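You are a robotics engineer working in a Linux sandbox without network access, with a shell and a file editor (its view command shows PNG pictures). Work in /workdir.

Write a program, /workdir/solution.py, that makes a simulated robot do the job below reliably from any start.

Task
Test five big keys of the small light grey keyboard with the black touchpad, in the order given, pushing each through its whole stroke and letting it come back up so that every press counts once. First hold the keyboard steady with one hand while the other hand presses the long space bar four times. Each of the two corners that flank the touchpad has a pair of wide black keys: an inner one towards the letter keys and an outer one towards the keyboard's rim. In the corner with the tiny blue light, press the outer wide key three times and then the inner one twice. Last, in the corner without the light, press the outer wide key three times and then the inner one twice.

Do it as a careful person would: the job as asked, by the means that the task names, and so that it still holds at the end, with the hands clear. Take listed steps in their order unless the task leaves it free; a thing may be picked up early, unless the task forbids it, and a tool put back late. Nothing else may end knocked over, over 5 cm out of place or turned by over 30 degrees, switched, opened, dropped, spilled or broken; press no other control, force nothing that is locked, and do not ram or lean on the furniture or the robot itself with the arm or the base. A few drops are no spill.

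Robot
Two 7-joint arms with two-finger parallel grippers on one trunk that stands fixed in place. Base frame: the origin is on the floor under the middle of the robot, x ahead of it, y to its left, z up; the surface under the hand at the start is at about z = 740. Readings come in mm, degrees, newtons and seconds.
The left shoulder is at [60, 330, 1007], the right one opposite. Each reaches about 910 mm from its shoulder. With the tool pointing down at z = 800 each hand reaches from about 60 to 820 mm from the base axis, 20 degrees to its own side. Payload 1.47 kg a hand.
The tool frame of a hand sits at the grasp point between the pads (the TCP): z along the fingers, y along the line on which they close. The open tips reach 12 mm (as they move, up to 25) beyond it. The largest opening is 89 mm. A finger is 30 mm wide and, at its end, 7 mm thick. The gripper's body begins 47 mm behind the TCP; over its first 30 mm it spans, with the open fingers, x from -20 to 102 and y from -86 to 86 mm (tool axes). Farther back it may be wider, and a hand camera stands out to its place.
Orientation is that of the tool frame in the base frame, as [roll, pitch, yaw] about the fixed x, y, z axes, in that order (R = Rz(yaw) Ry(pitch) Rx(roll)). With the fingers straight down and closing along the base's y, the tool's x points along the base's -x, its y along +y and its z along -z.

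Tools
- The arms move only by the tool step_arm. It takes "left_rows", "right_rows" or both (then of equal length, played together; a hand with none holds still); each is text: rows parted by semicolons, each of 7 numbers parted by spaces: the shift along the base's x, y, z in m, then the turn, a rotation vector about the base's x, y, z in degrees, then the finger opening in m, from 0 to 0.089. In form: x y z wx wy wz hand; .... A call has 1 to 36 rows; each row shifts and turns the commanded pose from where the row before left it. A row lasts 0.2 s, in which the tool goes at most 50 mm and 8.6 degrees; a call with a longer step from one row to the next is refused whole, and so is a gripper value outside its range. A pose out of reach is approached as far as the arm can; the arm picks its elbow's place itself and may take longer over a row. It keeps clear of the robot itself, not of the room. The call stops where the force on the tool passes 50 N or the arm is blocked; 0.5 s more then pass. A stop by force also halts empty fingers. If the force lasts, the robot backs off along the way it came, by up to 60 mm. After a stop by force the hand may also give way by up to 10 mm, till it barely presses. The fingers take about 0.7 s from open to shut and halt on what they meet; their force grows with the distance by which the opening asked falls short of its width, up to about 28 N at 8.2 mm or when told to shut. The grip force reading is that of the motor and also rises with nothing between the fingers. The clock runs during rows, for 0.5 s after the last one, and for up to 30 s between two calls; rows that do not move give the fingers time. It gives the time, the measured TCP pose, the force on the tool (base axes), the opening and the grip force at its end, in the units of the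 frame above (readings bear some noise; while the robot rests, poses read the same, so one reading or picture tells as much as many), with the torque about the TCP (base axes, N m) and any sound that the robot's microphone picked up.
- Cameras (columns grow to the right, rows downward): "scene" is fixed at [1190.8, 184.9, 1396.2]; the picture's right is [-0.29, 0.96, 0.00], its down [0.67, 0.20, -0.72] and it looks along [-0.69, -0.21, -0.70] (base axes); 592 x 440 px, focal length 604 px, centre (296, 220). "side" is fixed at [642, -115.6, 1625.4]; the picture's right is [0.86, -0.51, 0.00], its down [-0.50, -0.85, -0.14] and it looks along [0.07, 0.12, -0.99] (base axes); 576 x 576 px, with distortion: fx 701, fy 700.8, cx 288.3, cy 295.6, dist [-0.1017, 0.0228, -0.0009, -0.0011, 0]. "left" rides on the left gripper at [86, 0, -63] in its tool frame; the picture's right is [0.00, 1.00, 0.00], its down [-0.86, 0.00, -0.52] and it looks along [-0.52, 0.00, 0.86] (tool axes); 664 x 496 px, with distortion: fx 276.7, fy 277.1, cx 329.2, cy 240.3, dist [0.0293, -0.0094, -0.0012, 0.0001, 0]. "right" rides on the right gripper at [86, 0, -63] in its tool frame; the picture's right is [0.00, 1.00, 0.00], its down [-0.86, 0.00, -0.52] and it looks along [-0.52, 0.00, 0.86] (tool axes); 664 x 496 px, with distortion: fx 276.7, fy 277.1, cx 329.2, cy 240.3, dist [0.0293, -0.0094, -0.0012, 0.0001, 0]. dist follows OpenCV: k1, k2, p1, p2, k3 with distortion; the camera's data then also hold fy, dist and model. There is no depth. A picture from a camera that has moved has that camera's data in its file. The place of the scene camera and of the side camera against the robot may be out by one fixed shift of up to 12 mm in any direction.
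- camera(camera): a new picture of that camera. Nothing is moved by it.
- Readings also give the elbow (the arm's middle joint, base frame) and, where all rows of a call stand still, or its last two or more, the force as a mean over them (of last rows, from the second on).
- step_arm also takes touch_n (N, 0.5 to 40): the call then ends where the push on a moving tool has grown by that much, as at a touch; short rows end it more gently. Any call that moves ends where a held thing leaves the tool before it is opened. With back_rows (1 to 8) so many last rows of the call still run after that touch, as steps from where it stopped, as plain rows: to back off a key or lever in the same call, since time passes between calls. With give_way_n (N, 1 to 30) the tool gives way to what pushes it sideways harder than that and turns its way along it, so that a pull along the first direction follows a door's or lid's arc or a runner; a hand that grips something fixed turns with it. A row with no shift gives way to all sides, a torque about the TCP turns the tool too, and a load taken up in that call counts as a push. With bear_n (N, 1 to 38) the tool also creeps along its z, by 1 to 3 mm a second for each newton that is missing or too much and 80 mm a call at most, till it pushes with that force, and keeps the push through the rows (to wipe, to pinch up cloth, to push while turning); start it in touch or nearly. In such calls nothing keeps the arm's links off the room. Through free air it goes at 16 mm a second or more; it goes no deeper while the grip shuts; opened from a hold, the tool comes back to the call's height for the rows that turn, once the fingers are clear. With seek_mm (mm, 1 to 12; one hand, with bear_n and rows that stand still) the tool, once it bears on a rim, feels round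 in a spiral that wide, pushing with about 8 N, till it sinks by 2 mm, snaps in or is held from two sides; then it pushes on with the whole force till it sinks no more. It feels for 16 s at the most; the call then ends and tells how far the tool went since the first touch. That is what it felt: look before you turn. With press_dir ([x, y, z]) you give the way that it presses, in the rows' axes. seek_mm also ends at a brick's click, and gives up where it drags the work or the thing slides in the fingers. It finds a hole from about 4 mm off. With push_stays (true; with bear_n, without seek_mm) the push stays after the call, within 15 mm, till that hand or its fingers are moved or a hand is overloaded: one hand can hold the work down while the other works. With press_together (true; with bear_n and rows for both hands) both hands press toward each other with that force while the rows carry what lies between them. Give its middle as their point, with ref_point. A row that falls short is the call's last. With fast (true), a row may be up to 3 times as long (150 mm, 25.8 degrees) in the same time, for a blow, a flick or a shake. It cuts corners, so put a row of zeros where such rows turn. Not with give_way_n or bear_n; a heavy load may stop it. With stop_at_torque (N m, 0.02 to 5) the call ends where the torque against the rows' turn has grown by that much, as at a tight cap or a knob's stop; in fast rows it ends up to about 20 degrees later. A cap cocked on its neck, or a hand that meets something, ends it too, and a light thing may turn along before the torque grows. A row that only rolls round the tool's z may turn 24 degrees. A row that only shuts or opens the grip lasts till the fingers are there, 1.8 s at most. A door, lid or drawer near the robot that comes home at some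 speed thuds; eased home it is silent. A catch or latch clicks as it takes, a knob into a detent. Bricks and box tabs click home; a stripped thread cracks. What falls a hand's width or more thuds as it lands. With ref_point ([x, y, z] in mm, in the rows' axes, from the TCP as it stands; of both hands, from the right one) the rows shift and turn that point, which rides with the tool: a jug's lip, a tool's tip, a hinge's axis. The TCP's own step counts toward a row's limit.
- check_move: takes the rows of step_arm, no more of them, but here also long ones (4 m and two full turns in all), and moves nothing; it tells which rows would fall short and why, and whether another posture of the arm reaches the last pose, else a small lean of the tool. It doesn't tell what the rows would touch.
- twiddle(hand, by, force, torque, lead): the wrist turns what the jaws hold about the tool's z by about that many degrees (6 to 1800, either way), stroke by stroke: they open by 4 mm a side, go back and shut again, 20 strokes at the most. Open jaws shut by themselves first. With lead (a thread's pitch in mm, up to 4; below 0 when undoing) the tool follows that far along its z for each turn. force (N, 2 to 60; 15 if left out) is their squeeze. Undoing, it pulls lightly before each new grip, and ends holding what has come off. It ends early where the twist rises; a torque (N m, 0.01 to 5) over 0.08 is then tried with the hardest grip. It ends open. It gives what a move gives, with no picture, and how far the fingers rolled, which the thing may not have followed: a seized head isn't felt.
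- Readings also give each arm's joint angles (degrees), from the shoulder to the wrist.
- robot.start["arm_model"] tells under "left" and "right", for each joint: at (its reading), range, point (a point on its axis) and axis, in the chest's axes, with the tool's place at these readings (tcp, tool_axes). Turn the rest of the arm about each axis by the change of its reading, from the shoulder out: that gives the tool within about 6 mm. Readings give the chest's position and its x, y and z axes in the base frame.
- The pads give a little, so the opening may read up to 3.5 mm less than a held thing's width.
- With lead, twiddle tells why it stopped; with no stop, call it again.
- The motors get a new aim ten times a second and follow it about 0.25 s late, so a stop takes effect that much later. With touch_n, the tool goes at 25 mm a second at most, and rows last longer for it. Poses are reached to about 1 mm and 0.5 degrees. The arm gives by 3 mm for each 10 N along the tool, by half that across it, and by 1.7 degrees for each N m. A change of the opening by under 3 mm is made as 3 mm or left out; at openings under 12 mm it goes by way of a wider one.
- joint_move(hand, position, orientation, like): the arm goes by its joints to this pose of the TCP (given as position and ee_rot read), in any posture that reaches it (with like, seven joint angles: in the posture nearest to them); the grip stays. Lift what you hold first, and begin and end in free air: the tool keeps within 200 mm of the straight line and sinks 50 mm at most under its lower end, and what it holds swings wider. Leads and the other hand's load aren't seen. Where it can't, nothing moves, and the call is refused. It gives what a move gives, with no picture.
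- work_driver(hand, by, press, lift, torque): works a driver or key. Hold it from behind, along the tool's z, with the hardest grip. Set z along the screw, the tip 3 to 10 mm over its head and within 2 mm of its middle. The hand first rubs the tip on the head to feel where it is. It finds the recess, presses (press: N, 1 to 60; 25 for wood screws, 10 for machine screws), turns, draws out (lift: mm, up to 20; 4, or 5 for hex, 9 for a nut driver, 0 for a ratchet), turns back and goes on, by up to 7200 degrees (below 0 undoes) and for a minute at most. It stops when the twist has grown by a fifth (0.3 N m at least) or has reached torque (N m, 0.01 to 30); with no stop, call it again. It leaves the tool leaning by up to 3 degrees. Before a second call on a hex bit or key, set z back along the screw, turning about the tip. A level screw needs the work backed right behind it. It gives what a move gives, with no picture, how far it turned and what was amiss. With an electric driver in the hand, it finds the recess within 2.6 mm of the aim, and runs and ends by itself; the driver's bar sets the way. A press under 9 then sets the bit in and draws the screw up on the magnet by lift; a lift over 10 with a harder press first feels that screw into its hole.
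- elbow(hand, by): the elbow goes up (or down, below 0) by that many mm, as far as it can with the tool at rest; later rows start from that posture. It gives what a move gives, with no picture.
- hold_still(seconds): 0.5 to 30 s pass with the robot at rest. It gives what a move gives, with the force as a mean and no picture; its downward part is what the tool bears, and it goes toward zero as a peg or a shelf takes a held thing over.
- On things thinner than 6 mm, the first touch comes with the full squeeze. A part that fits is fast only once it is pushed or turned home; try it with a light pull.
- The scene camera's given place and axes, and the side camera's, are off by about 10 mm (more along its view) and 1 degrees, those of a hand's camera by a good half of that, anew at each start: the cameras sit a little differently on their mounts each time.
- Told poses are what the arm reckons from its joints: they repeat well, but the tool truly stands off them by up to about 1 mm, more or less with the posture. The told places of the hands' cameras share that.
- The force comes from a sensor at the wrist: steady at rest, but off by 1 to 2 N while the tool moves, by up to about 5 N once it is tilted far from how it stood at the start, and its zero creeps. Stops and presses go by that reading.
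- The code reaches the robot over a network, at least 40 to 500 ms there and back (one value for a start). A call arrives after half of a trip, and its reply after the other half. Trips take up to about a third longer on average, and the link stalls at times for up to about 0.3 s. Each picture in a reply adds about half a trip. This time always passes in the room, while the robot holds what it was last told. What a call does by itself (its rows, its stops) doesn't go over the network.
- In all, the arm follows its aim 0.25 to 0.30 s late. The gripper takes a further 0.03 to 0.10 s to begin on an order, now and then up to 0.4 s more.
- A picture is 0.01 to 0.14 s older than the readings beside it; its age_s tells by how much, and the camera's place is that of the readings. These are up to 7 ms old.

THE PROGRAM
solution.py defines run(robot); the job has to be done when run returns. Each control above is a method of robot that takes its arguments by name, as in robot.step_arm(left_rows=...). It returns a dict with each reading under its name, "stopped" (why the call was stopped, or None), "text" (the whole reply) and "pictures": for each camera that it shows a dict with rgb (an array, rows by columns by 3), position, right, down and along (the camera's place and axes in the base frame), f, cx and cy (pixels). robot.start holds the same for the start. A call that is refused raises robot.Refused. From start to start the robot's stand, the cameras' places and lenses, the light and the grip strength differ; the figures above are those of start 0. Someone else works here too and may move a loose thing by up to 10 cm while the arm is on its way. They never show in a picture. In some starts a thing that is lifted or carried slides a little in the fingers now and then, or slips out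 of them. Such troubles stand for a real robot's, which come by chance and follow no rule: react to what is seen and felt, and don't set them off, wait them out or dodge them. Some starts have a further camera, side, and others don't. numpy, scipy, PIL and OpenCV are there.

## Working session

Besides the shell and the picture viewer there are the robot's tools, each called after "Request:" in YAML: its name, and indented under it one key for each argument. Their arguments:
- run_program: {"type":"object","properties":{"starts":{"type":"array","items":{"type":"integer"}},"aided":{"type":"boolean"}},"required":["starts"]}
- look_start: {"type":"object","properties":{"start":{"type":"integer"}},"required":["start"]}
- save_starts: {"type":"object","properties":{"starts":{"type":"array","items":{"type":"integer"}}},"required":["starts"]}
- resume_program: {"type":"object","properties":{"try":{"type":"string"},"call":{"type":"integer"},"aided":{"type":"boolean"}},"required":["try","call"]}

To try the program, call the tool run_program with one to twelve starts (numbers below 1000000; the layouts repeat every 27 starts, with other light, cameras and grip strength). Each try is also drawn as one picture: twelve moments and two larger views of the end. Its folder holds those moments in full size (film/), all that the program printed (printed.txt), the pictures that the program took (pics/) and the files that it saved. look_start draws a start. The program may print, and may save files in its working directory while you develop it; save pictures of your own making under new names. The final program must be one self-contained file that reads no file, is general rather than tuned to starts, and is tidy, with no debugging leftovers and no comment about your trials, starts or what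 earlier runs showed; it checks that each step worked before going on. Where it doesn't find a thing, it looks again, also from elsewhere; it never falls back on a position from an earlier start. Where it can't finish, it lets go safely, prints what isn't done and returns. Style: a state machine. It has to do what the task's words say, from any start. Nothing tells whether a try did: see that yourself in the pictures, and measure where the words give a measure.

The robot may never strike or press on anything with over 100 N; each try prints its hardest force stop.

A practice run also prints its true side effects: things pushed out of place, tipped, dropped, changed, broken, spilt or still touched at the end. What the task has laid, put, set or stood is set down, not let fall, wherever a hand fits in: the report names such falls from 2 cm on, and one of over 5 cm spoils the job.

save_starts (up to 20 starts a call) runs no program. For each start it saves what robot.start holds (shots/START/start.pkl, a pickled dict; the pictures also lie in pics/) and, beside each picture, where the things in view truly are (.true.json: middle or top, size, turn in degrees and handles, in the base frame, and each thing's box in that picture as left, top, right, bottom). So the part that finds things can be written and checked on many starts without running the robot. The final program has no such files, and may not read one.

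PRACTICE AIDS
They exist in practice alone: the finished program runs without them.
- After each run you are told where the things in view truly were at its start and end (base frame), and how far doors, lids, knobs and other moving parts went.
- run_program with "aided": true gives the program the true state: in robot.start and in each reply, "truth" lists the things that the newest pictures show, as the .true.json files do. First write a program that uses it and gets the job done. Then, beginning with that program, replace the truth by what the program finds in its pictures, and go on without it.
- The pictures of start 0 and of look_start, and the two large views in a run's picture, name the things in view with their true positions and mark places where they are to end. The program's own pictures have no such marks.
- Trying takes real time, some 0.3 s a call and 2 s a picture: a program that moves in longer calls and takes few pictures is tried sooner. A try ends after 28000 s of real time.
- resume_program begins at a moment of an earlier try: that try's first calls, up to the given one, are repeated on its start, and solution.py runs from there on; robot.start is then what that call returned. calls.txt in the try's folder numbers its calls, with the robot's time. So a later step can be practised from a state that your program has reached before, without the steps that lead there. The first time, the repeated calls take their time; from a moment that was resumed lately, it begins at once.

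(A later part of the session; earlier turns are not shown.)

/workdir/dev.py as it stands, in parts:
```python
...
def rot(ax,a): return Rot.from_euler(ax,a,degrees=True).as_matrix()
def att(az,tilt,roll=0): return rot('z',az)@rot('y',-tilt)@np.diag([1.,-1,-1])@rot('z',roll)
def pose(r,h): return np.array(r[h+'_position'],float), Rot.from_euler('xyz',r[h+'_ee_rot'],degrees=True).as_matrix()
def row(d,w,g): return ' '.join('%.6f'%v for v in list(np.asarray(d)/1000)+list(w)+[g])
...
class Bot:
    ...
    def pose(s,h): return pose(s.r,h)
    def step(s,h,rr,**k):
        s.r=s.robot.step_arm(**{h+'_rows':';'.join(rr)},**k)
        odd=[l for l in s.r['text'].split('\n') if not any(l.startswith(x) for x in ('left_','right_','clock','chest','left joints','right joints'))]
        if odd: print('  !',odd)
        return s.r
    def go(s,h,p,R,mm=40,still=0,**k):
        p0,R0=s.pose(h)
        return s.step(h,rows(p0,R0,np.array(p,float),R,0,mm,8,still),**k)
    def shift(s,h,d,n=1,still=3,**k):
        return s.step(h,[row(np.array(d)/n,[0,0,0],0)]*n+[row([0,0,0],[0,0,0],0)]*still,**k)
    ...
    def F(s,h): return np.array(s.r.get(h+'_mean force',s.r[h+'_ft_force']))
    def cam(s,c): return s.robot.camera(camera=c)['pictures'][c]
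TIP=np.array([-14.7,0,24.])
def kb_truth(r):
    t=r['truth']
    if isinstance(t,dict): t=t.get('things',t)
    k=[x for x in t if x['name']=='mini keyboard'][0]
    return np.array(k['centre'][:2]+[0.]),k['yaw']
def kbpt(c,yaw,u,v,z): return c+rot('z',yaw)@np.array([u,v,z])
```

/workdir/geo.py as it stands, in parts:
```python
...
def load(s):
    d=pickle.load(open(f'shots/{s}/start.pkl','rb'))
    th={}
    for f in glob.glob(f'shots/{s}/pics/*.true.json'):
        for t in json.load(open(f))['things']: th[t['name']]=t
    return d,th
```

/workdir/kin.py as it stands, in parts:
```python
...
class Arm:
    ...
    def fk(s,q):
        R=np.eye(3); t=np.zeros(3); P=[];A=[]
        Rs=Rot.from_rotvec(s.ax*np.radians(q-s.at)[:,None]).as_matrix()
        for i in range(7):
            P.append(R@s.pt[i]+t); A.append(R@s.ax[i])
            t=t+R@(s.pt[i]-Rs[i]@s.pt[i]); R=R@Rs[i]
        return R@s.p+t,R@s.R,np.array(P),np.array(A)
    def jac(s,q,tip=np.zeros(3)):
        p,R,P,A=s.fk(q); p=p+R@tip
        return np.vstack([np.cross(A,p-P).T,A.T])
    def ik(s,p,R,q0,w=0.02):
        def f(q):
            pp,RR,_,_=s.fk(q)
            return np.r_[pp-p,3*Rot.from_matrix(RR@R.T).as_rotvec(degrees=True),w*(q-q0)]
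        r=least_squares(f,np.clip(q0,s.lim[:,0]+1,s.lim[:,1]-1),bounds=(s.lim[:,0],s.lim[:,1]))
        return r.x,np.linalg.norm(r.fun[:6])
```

View /workdir/shots/3/pics/000_side.png

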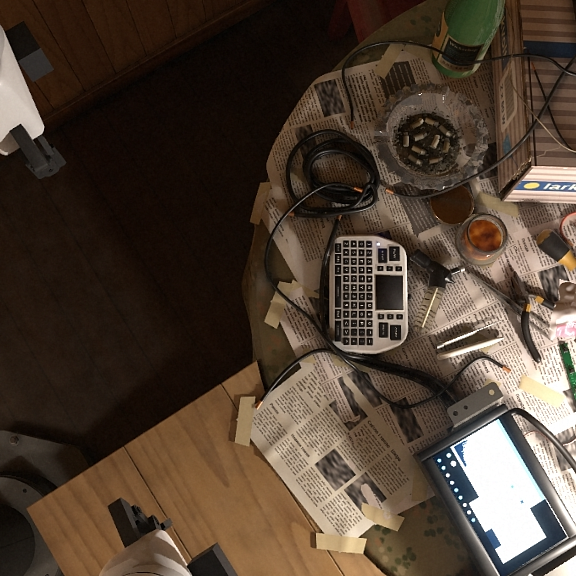

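```bash
cd /workdir; python3 -c "
from kin import *
s=pickle.load(open('shots/3/start.pkl','rb'))
for h,sg in (('left',1),('right',-1)):
    a=Arm(s,h); sh=a.pt[0]
    R=att(-10*sg,50); p=np.array([540,240*sg,960.])
    q,e=a.ik(p,R,np.array([10,10,0,100,0,10,0.])); print(h,'ready',q,e,a.fk(q)[2][3],a.fk(q)[2][4])
    for c in ([804,-47,0],[704,-47,0],[754,3,0]):
      for name,u,v in [('space',0,-38.3),('play',-50,32.7),('copy',50,32.7),('hold',65,12.5)]:
        P=kbpt(np.array(c),-124,u,v,755); az=np.degrees(np.arctan2(*(P-sh)[1::-1]))
        R=att(az,50); q1,e=a.ik(P-R@TIP,R,q); J=a.jac(q1,TIP)[:3]
        C=J@np.diag([1,1,1,1,2,2,2])@J.T; d=C@[0,0,-1]; d/=-d[2]
        print(c,name,round(az),q1.round(),round(e,2),d,np.linalg.norm(a.fk(q1)[2][4]-sh).round())
"
cat > solution.py <<'EOF'
import sys; sys.path.insert(0,'/workdir')
from kin import *
def run(robot):
    b=Bot(robot); log=[]; plog=[]
    Z=[0,0,0]; st=row(Z,Z,0)
    def tipgo(h,P,R,**k): return b.go(h,P-R@TIP,R,**k)
    def tip(h): p,R=b.pose(h); return p+R@TIP
    def snap(h,tag): log.append((h,b.pose(h),b.cam(h),tag,kb_truth(b.r),b.r[h+'_joint angles']))
    b.r=robot.step_arm(left_rows=st,right_rows=st)
    ready={}
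    for h,sg in (('left',1),('right',-1)):
        R=att(-10*sg,50); p=np.array([540,240*sg,960.]); ready[h]=(p,R)
        t=b.r['clock']
        try:
            b.r=robot.joint_move(hand=h,position=list(p),orientation=list(Rot.from_matrix(R).as_euler('xyz',degrees=True)),like=[10,10,0,100,0,10,0])
        except robot.Refused as e: print('REFUSED',e); return
        print(h,robot.start[h+'_joint angles'],'->',b.r[h+'_joint angles'],round(b.r['clock']-t,1),b.r['stopped'],b.r[h+'_grip_width'])
    for c in ('scene','side'):
        try: log.append((c,None,b.cam(c),'ready',kb_truth(b.r),None))
        except robot.Refused as e: print('no',c,e)
    for h,sg in (('left',1),('right',-1)):
        sh=np.array([60,330*sg,755.]); snap(h,'ready')
        c,yaw=kb_truth(robot.start); az0=np.degrees(np.arctan2(*(c-sh)[1::-1]))
        for back,z,da,tilt in [(60,860,0,40),(70,800,0,30),(60,800,-35,45),(60,800,35,45),(60,800,0,60)]:
            az=az0+da; tipgo(h,c+rot('z',az)@[-back,0,z],att(az,tilt)); snap(h,'view')
            if z==860: c,yaw=kb_truth(b.r)
        print(h,b.r[h+'_joint angles'])
        for name,u,v in [('space',0,-39.5),('play',-50,32.7),('stop',-47,17.6),('copy',50,32.7),('mute',47,17.6)]:
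            c,yaw=kb_truth(b.r); P=kbpt(c,yaw,u,v,755.2); az=np.degrees(np.arctan2(*(P-sh)[1::-1])); R=att(az,50)
            r=tipgo(h,P+[0,0,22],R,mm=20); snap(h,name)
            if 'out of reach' in r['text']: continue
            d=rot('z',az)@[-0.3,0,-1]; out=[]; Fs=[]
            r=tipgo(h,P-2*d,R,mm=10); L=tip(h)[2]-746
            for i in range(6):
                t0=tip(h); F0=b.F(h)
                r=b.step(h,[row(d*L,Z,0)]) if 0 else robot.step_arm(**{h+'_rows':row(d*L,Z,0)}); b.r=r
                c1=str(r.get('heard')).count('click'); t1=tip(h); F1=b.F(h); bad='out of reach' in r['text']
                b.r=r=robot.step_arm(**{h+'_rows':row(-d*L,Z,0)}); c2=str(r.get('heard')).count('click')
                out.append(c1+10*c2); Fs.append(rot('z',-az)@(F1-F0)); plog.append((h,name,c1,c2,t0,t1,F0,F1,P,az))
                if bad or 'out of reach' in r['text']: print(r['text']); break
            print(h,name,''.join(map(str,out)),np.mean(Fs,0),np.round(b.r[h+'_joint angles']).astype(int),*kb_truth(b.r))
            b.shift(h,[0,0,20],n=2,still=0)
        b.shift(h,[0,0,80],n=2,still=0)
        b.go(h,*ready[h])
    pickle.dump(log,open('log.pkl','wb')); pickle.dump(plog,open('plog.pkl','wb'))
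EOF
```

```text
left ready [  8.55 -10.54   2.96 157.33   2.67 -16.8   -1.2 ] 0.012605312656902602 [  57.53  327.59 1304.58] [ 305.37  279.73 1060.38]
[804, -47, 0] space -27 [ 26.  60.   0.  83.   2. -13.  -2.] 0.02 [-0.39  0.19 -1.  ] 563.0
[804, -47, 0] play -24 [24. 80.  0. 43. -0.  7.  0.] 0.07 [-0.32  0.14 -1.  ] 639.0
[804, -47, 0] copy -30 [30. 75.  0. 53. -1.  2.  0.] 0.05 [-0.32  0.19 -1.  ] 627.0
[804, -47, 0] hold -31 [31. 69. -0. 64.  0. -4. -0.] 0.03 [-0.33  0.2  -1.  ] 607.0
[704, -47, 0] space -30 [ 28.  48.   3. 108.   4. -26.  -5.] 0.01 [-0.45  0.25 -1.  ] 478.0
[704, -47, 0] play -27 [ 27.  58.   1.  87.   2. -15.  -3.] 0.02 [-0.4  0.2 -1. ] 551.0
[704, -47, 0] copy -34 [ 34.  57.   1.  89.   3. -16.  -3.] 0.02 [-0.38  0.25 -1.  ] 545.0
[704, -47, 0] hold -35 [ 35.  54.   2.  95.   3. -19.  -4.] 0.01 [-0.39  0.26 -1.  ] 526.0
[754, 3, 0] space -25 [ 24.  50.   2. 103.   3. -23.  -4.] 0.01 [-0.45  0.2  -1.  ] 498.0
[754, 3, 0] play -22 [ 22.  62.   0.  78.   2. -11.  -2.] 0.02 [-0.39  0.16 -1.  ] 575.0
[754, 3, 0] copy -29 [ 29.  60.   1.  84.   2. -13.  -2.] 0.02 [-0.39  0.21 -1.  ] 561.0
[754, 3, 0] hold -30 [ 30.  56.   1.  90.   3. -17.  -3.] 0.02 [-0.4   0.22 -1.  ] 540.0
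right ready [  8.53 -10.5    3.02 157.28   2.73 -16.8   -1.24] 0.012644294707875528 [  57.68 -327.62 1304.56] [ 305.45 -279.67 1060.39]
[804, -47, 0] space 23 [ 23.  57.   1.  90.   2. -16.  -3.] 0.01 [-0.42 -0.17 -1.  ] 542.0
[804, -47, 0] play 21 [21. 73. -0. 56.  0.  0. -0.] 0.04 [-0.35 -0.13 -1.  ] 622.0
[804, -47, 0] copy 17 [ 16.  57.   1.  89.   2. -16.  -2.] 0.01 [-0.44 -0.12 -1.  ] 544.0
[804, -47, 0] hold 17 [ 17.  53.   1.  97.   2. -20.  -3.] 0.01 [-0.46 -0.13 -1.  ] 520.0
[704, -47, 0] space 26 [ 24.  45.   4. 114.   4. -30.  -5.] 0.01 [-0.49 -0.23 -1.  ] 455.0
[704, -47, 0] play 24 [ 23.  55.   1.  93.   3. -18.  -3.] 0.01 [-0.43 -0.18 -1.  ] 531.0
[704, -47, 0] copy 19 [ 17.  45.   3. 115.   3. -30.  -4.] 0.01 [-0.51 -0.17 -1.  ] 452.0
[704, -47, 0] hold 20 [ 17.  43.   3. 121.   3. -33.  -4.] 0.01 [-0.53 -0.18 -1.  ] 429.0
[754, 3, 0] space 28 [ 27.  53.   2.  97.   3. -20.  -4.] 0.01 [-0.42 -0.22 -1.  ] 520.0
[754, 3, 0] play 25 [26. 67.  0. 70.  1. -6. -1.] 0.03 [-0.37 -0.17 -1.  ] 596.0
[754, 3, 0] copy 22 [ 21.  52.   2.  98.   3. -21.  -3.] 0.01 [-0.45 -0.17 -1.  ] 514.0
[754, 3, 0] hold 22 [ 21.  49.   2. 105.   3. -24.  -4.] 0.01 [-0.47 -0.18 -1.  ] 491.0
```

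```bash
cd /workdir; sed -i 's/R=att(-10\*sg,50); p=np.array(\[540,240\*sg,960.\])/R=att(-10*sg,25); p=np.array([580,250*sg,960.])/; s/like=\[10,10,0,100,0,10,0\]/like=[10,5,0,125,0,35,0]/' solution.py; python3 -c "
from kin import *
s=pickle.load(open('shots/3/start.pkl','rb'))
a=Arm(s,'left'); print(a.ik(np.array([580,250,960.]),att(-10,25),np.array([10,5,0,125,0,35,0.])))"; grep -n "att(-10\|like" solution.py
```

```text
(array([  9.47,  -3.26,  -0.84, 131.46,   1.17,  26.82,  -2.29]), np.float64(0.0033978274000398697))
12:        R=att(-10*sg,25); p=np.array([580,250*sg,960.]); ready[h]=(p,R)
15:            b.r=robot.joint_move(hand=h,position=list(p),orientation=list(Rot.from_matrix(R).as_euler('xyz',degrees=True)),like=[10,5,0,125,0,35,0])
```

Request:
run_program:
  starts: [3,6,7,11,26]
  aided: true

```text
start 3: the program ran to its end; ended at 184 s after 191 calls; force stops 0; side effects: none; picture: runs/013_start3/film.png
truly, at the start (base frame, mm): mini keyboard middle [804.0, -47.0, 746.0], turned -124.0 degrees; space key middle [772.0, -26.0, 754.0], slid to -0.0 (shut 0.0, open 1.0); play key middle [859.0, -24.0, 754.0], slid to -0.0 (shut 0.0, open 1.0); stop key middle [845.0, -18.0, 754.0], slid to -0.0 (shut 0.0, open 1.0); copy key middle [803.0, -107.0, 754.0], slid to -0.0 (shut 0.0, open 1.0); mute key middle [792.0, -96.0, 754.0], slid to -0.0 (shut 0.0, open 1.0); memory stick middle [615.0, -382.0, 775.0], turned -90.0 degrees; usb hub middle [615.0, -410.0, 749.0], turned -90.0 degrees; reversing camera lead middle [733.0, -127.0, 744.0]; up arrow key middle [746.0, -82.0, 754.0], slid to -0.0 (shut 0.0, open 1.0); slash key middle [754.0, -88.0, 754.0], slid to -0.0 (shut 0.0, open 1.0); enter key middle [745.0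, -66.0, 754.0], slid to -0.0 (shut 0.0, open 1.0); forward arrow key middle [752.0, -73.0, 754.0], slid to -0.0 (shut 0.0, open 1.0); close bracket key middle [762.0, -93.0, 754.0], slid to -0.0 (shut 0.0, open 1.0); quote key middle [760.0, -78.0, 754.0], slid to -0.0 (shut 0.0, open 1.0); equals key middle [770.0, -98.0, 754.0], slid to -0.0 (shut 0.0, open 1.0)
truly, at the end (base frame, mm): mini keyboard middle [808.0, -47.0, 746.0], turned -124.0 degrees; space key middle [776.0, -26.0, 754.0], slid to -0.0 (shut 0.0, open 1.0); play key middle [863.0, -24.0, 754.0], slid to -0.0 (shut 0.0, open 1.0); stop key middle [849.0, -18.0, 754.0], slid to -0.0 (shut 0.0, open 1.0); copy key middle [807.0, -107.0, 754.0], slid to -0.0 (shut 0.0, open 1.0); mute key middle [796.0, -96.0, 754.0], slid to -0.0 (shut 0.0, open 1.0); memory stick middle [615.0, -382.0, 775.0], turned -90.0 degrees; usb hub middle [615.0, -410.0, 749.0], turned -90.0 degrees; reversing camera lead middle [733.0, -127.0, 744.0]; touch screen middle [791.0, -333.0, 765.0], turned -94.0 degrees; up arrow key middle [750.0, -82.0, 754.0], slid to -0.0 (shut 0.0, open 1.0); slash key middle [758.0, -88.0, 754.0], slid to -0.0 (shut 0.0, open 1.0); close bracket key middle [766.0, -93.0, 754.0], slid to -0.0 (shut 0.0, open 1.0); equals key middle [774.0, -99.0, 754.0], slid to -0.0 (shut 0.0, open 1.0); enter key middle [749.0, -66.0, 754.0], slid to -0.0 (shut 0.0, open 1.0); forward arrow key middle [756.0, -73.0, 754.0], slid to -0.0 (shut 0.0, open 1.0)
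truly, parts that move: space key slides from 0 (shut) to 1 (open) mm: -0 at the start, -0 to 1 on the way, -0 at the end; play key slides from 0 (shut) to 1 (open) mm: -0 at the start, -0 to 1 on the way, -0 at the end; stop key slides from 0 (shut) to 1 (open) mm: -0 at the start, -0 to 1 on the way, -0 at the end; copy key slides from 0 (shut) to 1 (open) mm: -0 at the start, -0 to 1 on the way, -0 at the end; mute key slides from 0 (shut) to 1 (open) mm: -0 at the start, -0 to 1 on the way, -0 at the end; up arrow key slides from 0 (shut) to 1 (open) mm: -0 at the start, -0 to -0 on the way, -0 at the end; slash key slides from 0 (shut) to 1 (open) mm: -0 at the start, -0 to -0 on the way, -0 at the end; enter key slides from 0 (shut) to 1 (open) mm: -0 at the start, -0 to -0 on the way, -0 at the end
left [120.4, -33.2, -97.8, 105.6, -34.7, 72.7, -147.3] -> [11.5, -3.2, -2.8, 131.3, 0.7, 27.1, -2.0] 3.7 None 0.0
right [83.4, -11.2, -62.3, 123.6, -11.2, 62.1, -153.2] -> [9.5, -3.2, -0.9, 131.4, 1.5, 26.8, -2.8] 3.8 None 0.0
left [32.3, 54.4, -9.1, 95.1, -7.5, -29.7, 12.9]
left space 111111 [-0.25  0.62  6.13] [ 27  60  -3  83 -12 -13  13] [805. -48.   0.] -124.0
left play 111111 [0.1  0.03 5.45] [ 22  81   4  41 -11   8   6] [805. -48.   0.] -124.0
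left stop 111111 [-0.15  0.04  5.28] [ 22  75   3  53 -11   2   8] [805. -48.   0.] -124.0
left copy 111111 [0.38 0.57 6.4 ] [ 28  76   3  51 -11   3   8] [805. -48.   0.] -124.0
left mute 111111 [-0.19  0.22  5.88] [ 28  71   2  60 -11  -2   8] [806. -48.   0.] -124.0
right [19.4, 49.4, 1.6, 105.6, 0.3, -35.4, -1.4]
right space 111111 [-0.58 -0.39  7.55] [ 23  57   1  89   2 -16  -2] [807. -48.   0.] -124.0
right play 111111 [ 0.67 -0.36  5.17] [22 74 -1 55  2  1 -1] [807. -48.   0.] -124.0
right stop 111111 [-0.09  0.05  6.05] [22 71  0 61  1 -2 -2] [807. -48.   0.] -124.0
right copy 111111 [-0.83  0.02  7.03] [ 16  57   1  89   1 -16  -2] [807. -48.   0.] -124.0
right mute 111111 [-0.42  0.05  6.7 ] [ 17  56   1  91   1 -17  -2] [808. -47.   0.] -124.0

start 6: the program ran to its end; ended at 208 s after 191 calls; force stops 0; side effects: none; picture: runs/013_start6/film.png
truly, at the start (base frame, mm): mini keyboard middle [804.0, -47.0, 746.0], turned -124.0 degrees; space key middle [772.0, -26.0, 754.0], slid to -0.0 (shut 0.0, open 1.0); play key middle [859.0, -24.0, 754.0], slid to -0.0 (shut 0.0, open 1.0); stop key middle [845.0, -18.0, 754.0], slid to -0.0 (shut 0.0, open 1.0); copy key middle [803.0, -107.0, 754.0], slid to -0.0 (shut 0.0, open 1.0); mute key middle [792.0, -96.0, 754.0], slid to -0.0 (shut 0.0, open 1.0); memory stick middle [615.0, -382.0, 775.0], turned -90.0 degrees; usb hub middle [615.0, -410.0, 749.0], turned -90.0 degrees; touch screen middle [791.0, -333.0, 765.0], turned -94.0 degrees; reversing camera lead middle [733.0, -127.0, 744.0]; up arrow key middle [746.0, -82.0, 754.0], slid to -0.0 (shut 0.0, open 1.0); slash key middle [754.0, -88.0, 754.0], slid to -0.0 (shut 0.0, open 1.0); close bracket key middle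 [762.0, -93.0, 754.0], slid to -0.0 (shut 0.0, open 1.0); equals key middle [770.0, -98.0, 754.0], slid to -0.0 (shut 0.0, open 1.0); forward arrow key middle [752.0, -73.0, 754.0], slid to -0.0 (shut 0.0, open 1.0); enter key middle [745.0, -66.0, 754.0], slid to -0.0 (shut 0.0, open 1.0)
truly, at the end (base frame, mm): mini keyboard middle [808.0, -47.0, 746.0], turned -124.0 degrees; space key middle [777.0, -25.0, 754.0], slid to -0.0 (shut 0.0, open 1.0); play key middle [863.0, -24.0, 754.0], slid to -0.0 (shut 0.0, open 1.0); stop key middle [849.0, -18.0, 754.0], slid to -0.0 (shut 0.0, open 1.0); copy key middle [807.0, -107.0, 754.0], slid to -0.0 (shut 0.0, open 1.0); mute key middle [796.0, -96.0, 754.0], slid to -0.0 (shut 0.0, open 1.0); memory stick middle [615.0, -382.0, 775.0], turned -90.0 degrees; usb hub middle [615.0, -410.0, 749.0], turned -90.0 degrees; reversing camera lead middle [733.0, -127.0, 744.0]; touch screen middle [791.0, -333.0, 765.0], turned -94.0 degrees; up arrow key middle [750.0, -82.0, 754.0], slid to -0.0 (shut 0.0, open 1.0); slash key middle [758.0, -87.0, 754.0], slid to -0.0 (shut 0.0, open 1.0); close bracket key middle [766.0, -93.0, 754.0], slid to -0.0 (shut 0.0, open 1.0); equals key middle [774.0, -98.0, 754.0], slid to -0.0 (shut 0.0, open 1.0); enter key middle [749.0, -66.0, 754.0], slid to -0.0 (shut 0.0, open 1.0); forward arrow key middle [756.0, -73.0, 754.0], slid to -0.0 (shut 0.0, open 1.0)
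truly, parts that move: space key slides from 0 (shut) to 1 (open) mm: -0 at the start, -0 to 1 on the way, -0 at the end; play key slides from 0 (shut) to 1 (open) mm: -0 at the start, -0 to 1 on the way, -0 at the end; stop key slides from 0 (shut) to 1 (open) mm: -0 at the start, -0 to 1 on the way, -0 at the end; copy key slides from 0 (shut) to 1 (open) mm: -0 at the start, -0 to 1 on the way, -0 at the end; mute key slides from 0 (shut) to 1 (open) mm: -0 at the start, -0 to 1 on the way, -0 at the end; up arrow key slides from 0 (shut) to 1 (open) mm: -0 at the start, -0 to -0 on the way, -0 at the end; slash key slides from 0 (shut) to 1 (open) mm: -0 at the start, -0 to -0 on the way, -0 at the end; close bracket key slides from 0 (shut) to 1 (open) mm: -0 at the start, -0 to -0 on the way, -0 at the end
left [40.3, -7.1, -11.8, 121.9, -1.6, 65.2, -150.9] -> [20.8, -3.3, -12.2, 131.4, 0.2, 27.0, -1.8] 3.9 None 0.0
right [107.2, -32.2, -86.5, 104.9, -32.8, 79.2, -151.8] -> [11.3, -3.3, -2.7, 131.5, 1.1, 26.8, -2.3] 3.8 None 0.0
left [30.1, 53.9, -5.0, 95.4, -3.2, -29.1, 6.4]
left space 111111 [-0.13  0.18  5.25] [ 27  60  -2  83  -6 -13   6] [805. -48.   0.] -124.0
left play 111111 [ 0.07 -0.35  4.32] [23 81  2 41 -6  8  4] [805. -48.   0.] -124.0
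left stop 111111 [ 0.83 -0.05  4.92] [22 74  2 53 -6  3  4] [806. -48.   0.] -124.0
left copy 111111 [0.15 0.24 5.  ] [29 76  2 51 -6  3  4] [806. -48.   0.] -124.0
left mute 111111 [0.79 0.09 5.35] [29 71  1 60 -6 -1  5] [806. -48.   0.] -124.0
right [19.8, 49.4, 1.0, 105.3, 0.0, -34.8, -0.9]
right space 111111 [-0.53 -0.23  6.9 ] [ 23  56   0  90   2 -16  -1] [807. -48.   0.] -124.0
right play 111111 [ 0.23 -0.16  5.93] [21 74 -1 55  1  1 -1] [807. -48.   0.] -124.0
right stop 111111 [-0.15  0.17  6.23] [22 71 -1 61  1 -2 -1] [807. -48.   0.] -124.0
right copy 111111 [-0.11  0.09  7.22] [ 17  57   0  88   1 -16  -1] [808. -47.   0.] -124.0
right mute 111111 [-0.06 -0.03  7.35] [ 18  56   0  90   1 -16  -1] [808. -47.   0.] -124.0

start 7: the program ran to its end; ended at 201 s after 191 calls; force stops 0; side effects: none; picture: runs/013_start7/film.png
truly, at the start (base frame, mm): mini keyboard middle [704.0, -47.0, 746.0], turned -124.0 degrees; space key middle [672.0, -26.0, 754.0], slid to -0.0 (shut 0.0, open 1.0); play key middle [759.0, -24.0, 754.0], slid to -0.0 (shut 0.0, open 1.0); stop key middle [745.0, -18.0, 754.0], slid to -0.0 (shut 0.0, open 1.0); copy key middle [703.0, -107.0, 754.0], slid to -0.0 (shut 0.0, open 1.0); mute key middle [692.0, -96.0, 754.0], slid to -0.0 (shut 0.0, open 1.0); memory stick middle [515.0, -382.0, 775.0], turned -90.0 degrees; reversing camera lead middle [633.0, -127.0, 744.0]; usb hub middle [515.0, -410.0, 749.0], turned -90.0 degrees; up arrow key middle [646.0, -82.0, 754.0], slid to -0.0 (shut 0.0, open 1.0); slash key middle [654.0, -88.0, 754.0], slid to -0.0 (shut 0.0, open 1.0); enter key middle [645.0, -66.0, 754.0], slid to -0.0 (shut 0.0, open 1.0); close bracket key middle [662.0, -93.0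, 754.0], slid to -0.0 (shut 0.0, open 1.0); forward arrow key middle [652.0, -73.0, 754.0], slid to -0.0 (shut 0.0, open 1.0); equals key middle [670.0, -98.0, 754.0], slid to -0.0 (shut 0.0, open 1.0); quote key middle [660.0, -78.0, 754.0], slid to -0.0 (shut 0.0, open 1.0)
truly, at the end (base frame, mm): mini keyboard middle [709.0, -47.0, 746.0], turned -124.0 degrees; space key middle [677.0, -26.0, 754.0], slid to -0.0 (shut 0.0, open 1.0); play key middle [764.0, -23.0, 754.0], slid to -0.0 (shut 0.0, open 1.0); stop key middle [750.0, -18.0, 754.0], slid to -0.0 (shut 0.0, open 1.0); copy key middle [708.0, -107.0, 754.0], slid to -0.0 (shut 0.0, open 1.0); mute key middle [698.0, -96.0, 754.0], slid to -0.0 (shut 0.0, open 1.0); memory stick middle [515.0, -382.0, 775.0], turned -90.0 degrees; touch screen middle [691.0, -333.0, 765.0], turned -94.0 degrees; reversing camera lead middle [633.0, -127.0, 744.0]; usb hub middle [515.0, -410.0, 749.0], turned -90.0 degrees; equals key middle [675.0, -98.0, 754.0], slid to -0.0 (shut 0.0, open 1.0); close bracket key middle [667.0, -93.0, 754.0], slid to -0.0 (shut 0.0, open 1.0); slash key middle [659.0, -88.0, 754.0], slid to -0.0 (shut 0.0, open 1.0); up arrow key middle [651.0, -82.0, 754.0], slid to -0.0 (shut 0.0, open 1.0); minus key middle [682.0, -89.0, 754.0], slid to -0.0 (shut 0.0, open 1.0); open bracket key middle [674.0, -84.0, 754.0], slid to -0.0 (shut 0.0, open 1.0)
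truly, parts that move: space key slides from 0 (shut) to 1 (open) mm: -0 at the start, -0 to 1 on the way, -0 at the end; play key slides from 0 (shut) to 1 (open) mm: -0 at the start, -0 to 1 on the way, -0 at the end; stop key slides from 0 (shut) to 1 (open) mm: -0 at the start, -0 to 1 on the way, -0 at the end; copy key slides from 0 (shut) to 1 (open) mm: -0 at the start, -0 to 1 on the way, -0 at the end; mute key slides from 0 (shut) to 1 (open) mm: -0 at the start, -0 to 1 on the way, -0 at the end; up arrow key slides from 0 (shut) to 1 (open) mm: -0 at the start, -0 to -0 on the way, -0 at the end; slash key slides from 0 (shut) to 1 (open) mm: -0 at the start, -0 to -0 on the way, -0 at the end; enter key slides from 0 (shut) to 1 (open) mm: -0 at the start, -0 to -0 on the way, -0 at the end
left [10.3, -0.2, 6.7, 114.8, 0.0, 65.4, -163.0] -> [3.4, -3.2, 5.2, 131.2, 2.0, 27.1, -2.9] 4.0 None 0.0
right [97.6, -36.7, -66.1, 124.3, -34.4, 75.3, -133.7] -> [13.8, -3.3, -5.1, 131.7, 0.7, 26.4, -1.8] 3.6 None 0.0
left [35.5, 43.8, -6.4, 118.3, -2.1, -42.1, 5.7]
left space 111111 [-0.78  0.09  8.03] [ 32  47  -4 109  -5 -26   7] [705. -48.   0.] -124.0
left play 111111 [-0.44 -0.13  6.77] [ 28  58  -2  87  -6 -14   6] [705. -48.   0.] -124.0
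left stop 111111 [ 0.03 -0.02  6.92] [ 28  56  -2  91  -5 -17   6] [705. -48.   0.] -124.0
left copy 111111 [ 0.43 -0.07  6.77] [ 36  57  -2  88  -4 -16   5] [706. -48.   0.] -124.0
left mute 111111 [-0.03  0.02  8.23] [ 35  55  -2  93  -4 -18   4] [706. -49.   0.] -124.0
right [25.8, 40.1, -3.2, 127.3, -1.9, -47.4, 3.2]
right space 111111 [-1.44  0.06  9.2 ] [ 28  45  -2 114  -2 -29   3] [707. -48.   0.] -124.0
right play 111111 [ 0.58 -0.04  7.43] [ 24  55  -1  93  -2 -18   2] [707. -48.   0.] -124.0
right stop 111111 [-0.43  0.21  7.83] [ 25  54  -1  96  -2 -19   2] [708. -48.   0.] -124.0
right copy 111111 [-0.11 -0.12  7.75] [ 22  45  -5 114  -4 -29   6] [708. -47.   0.] -124.0
right mute 111111 [-1.04  0.03  8.97] [ 22  44  -4 116  -4 -30   6] [709. -47.   0.] -124.0

start 11: the program ran to its end; ended at 217 s after 191 calls; force stops 0; side effects: none; picture: runs/013_start11/film.png
truly, at the start (base frame, mm): mini keyboard middle [754.0, 3.0, 746.0], turned -124.0 degrees; space key middle [722.0, 24.0, 754.0], slid to -0.0 (shut 0.0, open 1.0); play key middle [809.0, 26.0, 754.0], slid to -0.0 (shut 0.0, open 1.0); stop key middle [795.0, 32.0, 754.0], slid to -0.0 (shut 0.0, open 1.0); copy key middle [753.0, -57.0, 754.0], slid to -0.0 (shut 0.0, open 1.0); mute key middle [742.0, -46.0, 754.0], slid to -0.0 (shut 0.0, open 1.0); memory stick middle [565.0, -332.0, 775.0], turned -90.0 degrees; usb hub middle [565.0, -360.0, 749.0], turned -90.0 degrees; touch screen middle [741.0, -283.0, 765.0], turned -94.0 degrees; hub cable middle [716.0, -464.0, 747.0]; ctrl key middle [754.0, 71.0, 754.0], slid to -0.0 (shut 0.0, open 1.0); alt key middle [746.0, 59.0, 754.0], slid to -0.0 (shut 0.0, open 1.0); fn key middle [738.0, 48.0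, 754.0], slid to -0.0 (shut 0.0, open 1.0); black wire offcut middle [755.0, -511.0, 803.0]; screen cable middle [762.0, -434.0, 747.0]; letter z key middle [765.0, 70.0, 754.0], slid to -0.0 (shut 0.0, open 1.0)
truly, at the end (base frame, mm): mini keyboard middle [757.0, 3.0, 746.0], turned -124.0 degrees; space key middle [726.0, 24.0, 754.0], slid to -0.0 (shut 0.0, open 1.0); play key middle [812.0, 26.0, 754.0], slid to -0.0 (shut 0.0, open 1.0); stop key middle [798.0, 32.0, 754.0], slid to -0.0 (shut 0.0, open 1.0); copy key middle [756.0, -57.0, 754.0], slid to -0.0 (shut 0.0, open 1.0); mute key middle [746.0, -46.0, 754.0], slid to -0.0 (shut 0.0, open 1.0); memory stick middle [565.0, -332.0, 775.0], turned -90.0 degrees; usb hub middle [565.0, -360.0, 749.0], turned -90.0 degrees; touch screen middle [741.0, -283.0, 765.0], turned -94.0 degrees; reversing camera lead middle [683.0, -77.0, 744.0]; close bracket key middle [715.0, -43.0, 754.0], slid to -0.0 (shut 0.0, open 1.0); equals key middle [723.0, -49.0, 754.0], slid to -0.0 (shut 0.0, open 1.0); slash key middle [707.0, -38.0, 754.0], slid to -0.0 (shut 0.0, open 1.0); up arrow key middle [699.0, -33.0, 754.0], slid to -0.0 (shut 0.0, open 1.0); ctrl key middle [757.0, 71.0, 754.0], slid to -0.0 (shut 0.0, open 1.0); coiled black cable middle [808.0, 153.0, 747.0]
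truly, parts that move: space key slides from 0 (shut) to 1 (open) mm: -0 at the start, -0 to 1 on the way, -0 at the end; play key slides from 0 (shut) to 1 (open) mm: -0 at the start, -0 to 1 on the way, -0 at the end; stop key slides from 0 (shut) to 1 (open) mm: -0 at the start, -0 to 1 on the way, -0 at the end; copy key slides from 0 (shut) to 1 (open) mm: -0 at the start, -0 to 1 on the way, -0 at the end; mute key slides from 0 (shut) to 1 (open) mm: -0 at the start, -0 to 1 on the way, -0 at the end; ctrl key slides from 0 (shut) to 1 (open) mm: -0 at the start, -0 to -0 on the way, -0 at the end; alt key slides from 0 (shut) to 1 (open) mm: -0 at the start, -0 to -0 on the way, -0 at the end; fn key slides from 0 (shut) to 1 (open) mm: -0 at the start, -0 to -0 on the way, -0 at the end
left [121.4, -33.0, -92.9, 104.9, -34.2, 75.9, -142.7] -> [11.9, -3.2, -3.3, 131.5, 1.4, 26.6, -2.3] 3.7 None 0.0
right [115.8, -40.5, -89.8, 99.2, -40.9, 83.1, -147.9] -> [12.1, -3.3, -3.5, 131.6, 1.3, 26.5, -2.4] 3.9 None 0.0
left [31.6, 45.9, -8.3, 113.1, -3.3, -38.9, 7.9]
left space 111111 [-0.46  0.04  7.18] [ 28  50  -5 103  -7 -23   9] [755.   3.   0.] -124.0
left play 111111 [0.17 0.5  6.73] [ 22  62  -1  78  -8 -10   8] [755.   2.   0.] -124.0
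left stop 111111 [-0.34  0.49  6.38] [ 22  60  -1  83  -8 -13   8] [755.   2.   0.] -124.0
left copy 111111 [-0.3   0.23  6.5 ] [ 29  60  -2  83  -7 -12   7] [756.   2.   0.] -124.0
left mute 111111 [-0.48 -0.02  6.17] [ 30  57  -2  88  -6 -15   7] [756.   2.   0.] -124.0
right [26.0, 46.3, -0.9, 112.1, -0.9, -38.7, 1.5]
right space 111111 [ 0.03 -0.02  8.17] [ 28  53   0  97  -1 -19   1] [756.   2.   0.] -124.0
right play 111111 [0.26 0.36 6.33] [26 66  0 69 -1 -6  1] [756.   2.   0.] -124.0
right stop 111111 [ 0.49 -0.11  5.98] [26 64  0 74 -1 -8  1] [757.   2.   0.] -124.0
right copy 111111 [-0.8  -0.13  8.23] [ 22  53   0  98  -1 -21   1] [757.   3.   0.] -124.0
right mute 111111 [-0.62  0.24  7.77] [ 22  52   0 100  -1 -21   0] [757.   3.   0.] -124.0

start 26: the program ran to its end; ended at 186 s after 191 calls; force stops 0; side effects: none; picture: runs/013_start26/film.png
truly, at the start (base frame, mm): mini keyboard middle [754.0, 3.0, 746.0], turned -124.0 degrees; space key middle [722.0, 24.0, 754.0], slid to -0.0 (shut 0.0, open 1.0); play key middle [809.0, 26.0, 754.0], slid to -0.0 (shut 0.0, open 1.0); stop key middle [795.0, 32.0, 754.0], slid to -0.0 (shut 0.0, open 1.0); copy key middle [753.0, -57.0, 754.0], slid to -0.0 (shut 0.0, open 1.0); mute key middle [742.0, -46.0, 754.0], slid to -0.0 (shut 0.0, open 1.0); ctrl key middle [754.0, 71.0, 754.0], slid to -0.0 (shut 0.0, open 1.0); alt key middle [746.0, 59.0, 754.0], slid to -0.0 (shut 0.0, open 1.0); fn key middle [738.0, 48.0, 754.0], slid to -0.0 (shut 0.0, open 1.0); letter z key middle [765.0, 70.0, 754.0], slid to -0.0 (shut 0.0, open 1.0); letter x key middle [759.0, 60.0, 754.0], slid to -0.0 (shut 0.0, open 1.0); letter c key middle [753.0, 51.0, 754.0], slid to -0.0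 (shut 0.0, open 1.0); coiled black cable middle [808.0, 153.0, 747.0]; letter v key middle [746.0, 42.0, 754.0], slid to -0.0 (shut 0.0, open 1.0); letter b key middle [740.0, 33.0, 754.0], slid to -0.0 (shut 0.0, open 1.0); letter a key middle [773.0, 64.0, 754.0], slid to -0.0 (shut 0.0, open 1.0)
truly, at the end (base frame, mm): mini keyboard middle [758.0, 3.0, 746.0], turned -124.0 degrees; space key middle [726.0, 24.0, 754.0], slid to -0.0 (shut 0.0, open 1.0); play key middle [813.0, 27.0, 754.0], slid to -0.0 (shut 0.0, open 1.0); stop key middle [799.0, 32.0, 754.0], slid to -0.0 (shut 0.0, open 1.0); copy key middle [757.0, -56.0, 754.0], slid to -0.0 (shut 0.0, open 1.0); mute key middle [746.0, -46.0, 754.0], slid to -0.0 (shut 0.0, open 1.0); memory stick middle [565.0, -332.0, 775.0], turned -90.0 degrees; usb hub middle [565.0, -360.0, 749.0], turned -90.0 degrees; touch screen middle [741.0, -283.0, 765.0], turned -94.0 degrees; reversing camera lead middle [683.0, -77.0, 744.0]; close bracket key middle [716.0, -43.0, 754.0], slid to -0.0 (shut 0.0, open 1.0); equals key middle [724.0, -48.0, 754.0], slid to -0.0 (shut 0.0, open 1.0); slash key middle [708.0, -38.0, 754.0], slid to -0.0 (shut 0.0, open 1.0); up arrow key middle [700.0, -32.0, 754.0], slid to -0.0 (shut 0.0, open 1.0); ctrl key middle [757.0, 71.0, 754.0], slid to -0.0 (shut 0.0, open 1.0); coiled black cable middle [808.0, 153.0, 747.0]
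truly, parts that move: space key slides from 0 (shut) to 1 (open) mm: -0 at the start, -0 to 1 on the way, -0 at the end; play key slides from 0 (shut) to 1 (open) mm: -0 at the start, -0 to 1 on the way, -0 at the end; stop key slides from 0 (shut) to 1 (open) mm: -0 at the start, -0 to 1 on the way, -0 at the end; copy key slides from 0 (shut) to 1 (open) mm: -0 at the start, -0 to 1 on the way, -0 at the end; mute key slides from 0 (shut) to 1 (open) mm: -0 at the start, -0 to 1 on the way, -0 at the end; ctrl key slides from 0 (shut) to 1 (open) mm: -0 at the start, -0 to -0 on the way, -0 at the end; alt key slides from 0 (shut) to 1 (open) mm: -0 at the start, -0 to -0 on the way, -0 at the end; fn key slides from 0 (shut) to 1 (open) mm: -0 at the start, -0 to -0 on the way, -0 at the end
left [123.6, -39.3, -95.7, 106.3, -41.1, 73.7, -140.2] -> [11.0, -3.3, -2.3, 131.5, 0.5, 26.7, -1.6] 3.5 None 0.0
right [82.8, -23.0, -49.7, 119.2, -17.8, 76.9, -140.4] -> [14.9, -3.3, -6.3, 131.6, 0.7, 26.4, -1.9] 3.6 None 0.0
left [30.1, 46.2, -5.9, 113.2, -1.6, -39.7, 5.1]
left space 111111 [-0.04  0.2   8.32] [ 26  50  -3 103  -5 -24   6] [755.   3.   0.] -124.0
left play 111111 [-0.17  0.06  7.42] [ 22  62  -1  78  -6 -10   5] [755.   2.   0.] -124.0
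left stop 111111 [-0.2  -0.04  7.65] [ 22  59  -1  84  -5 -13   5] [755.   2.   0.] -124.0
left copy 111111 [0.01 0.19 6.52] [ 29  60   0  83  -5 -13   5] [756.   2.   0.] -124.0
left mute 111111 [0.6  0.5  6.47] [ 29  58  -1  88  -4 -15   5] [756.   2.   0.] -124.0
right [26.1, 46.1, -1.4, 112.3, -1.7, -38.4, 1.7]
right space 111111 [-0.63 -0.29  7.25] [ 29  53  -1  97   0 -19   1] [757.   2.   0.] -124.0
right play 111111 [ 0.31 -0.51  6.37] [25 67  0 69 -1 -6  1] [757.   2.   0.] -124.0
right stop 111111 [-0.41 -0.04  6.33] [26 65  0 73 -1 -8  1] [757.   3.   0.] -124.0
right copy 111111 [-1.01  0.11  7.72] [ 22  53  -1  97   0 -20   1] [758.   3.   0.] -124.0
right mute 111111 [-0.36 -0.09  6.57] [ 22  52   0  99  -1 -22   0] [758.   3.   0.] -124.0
```

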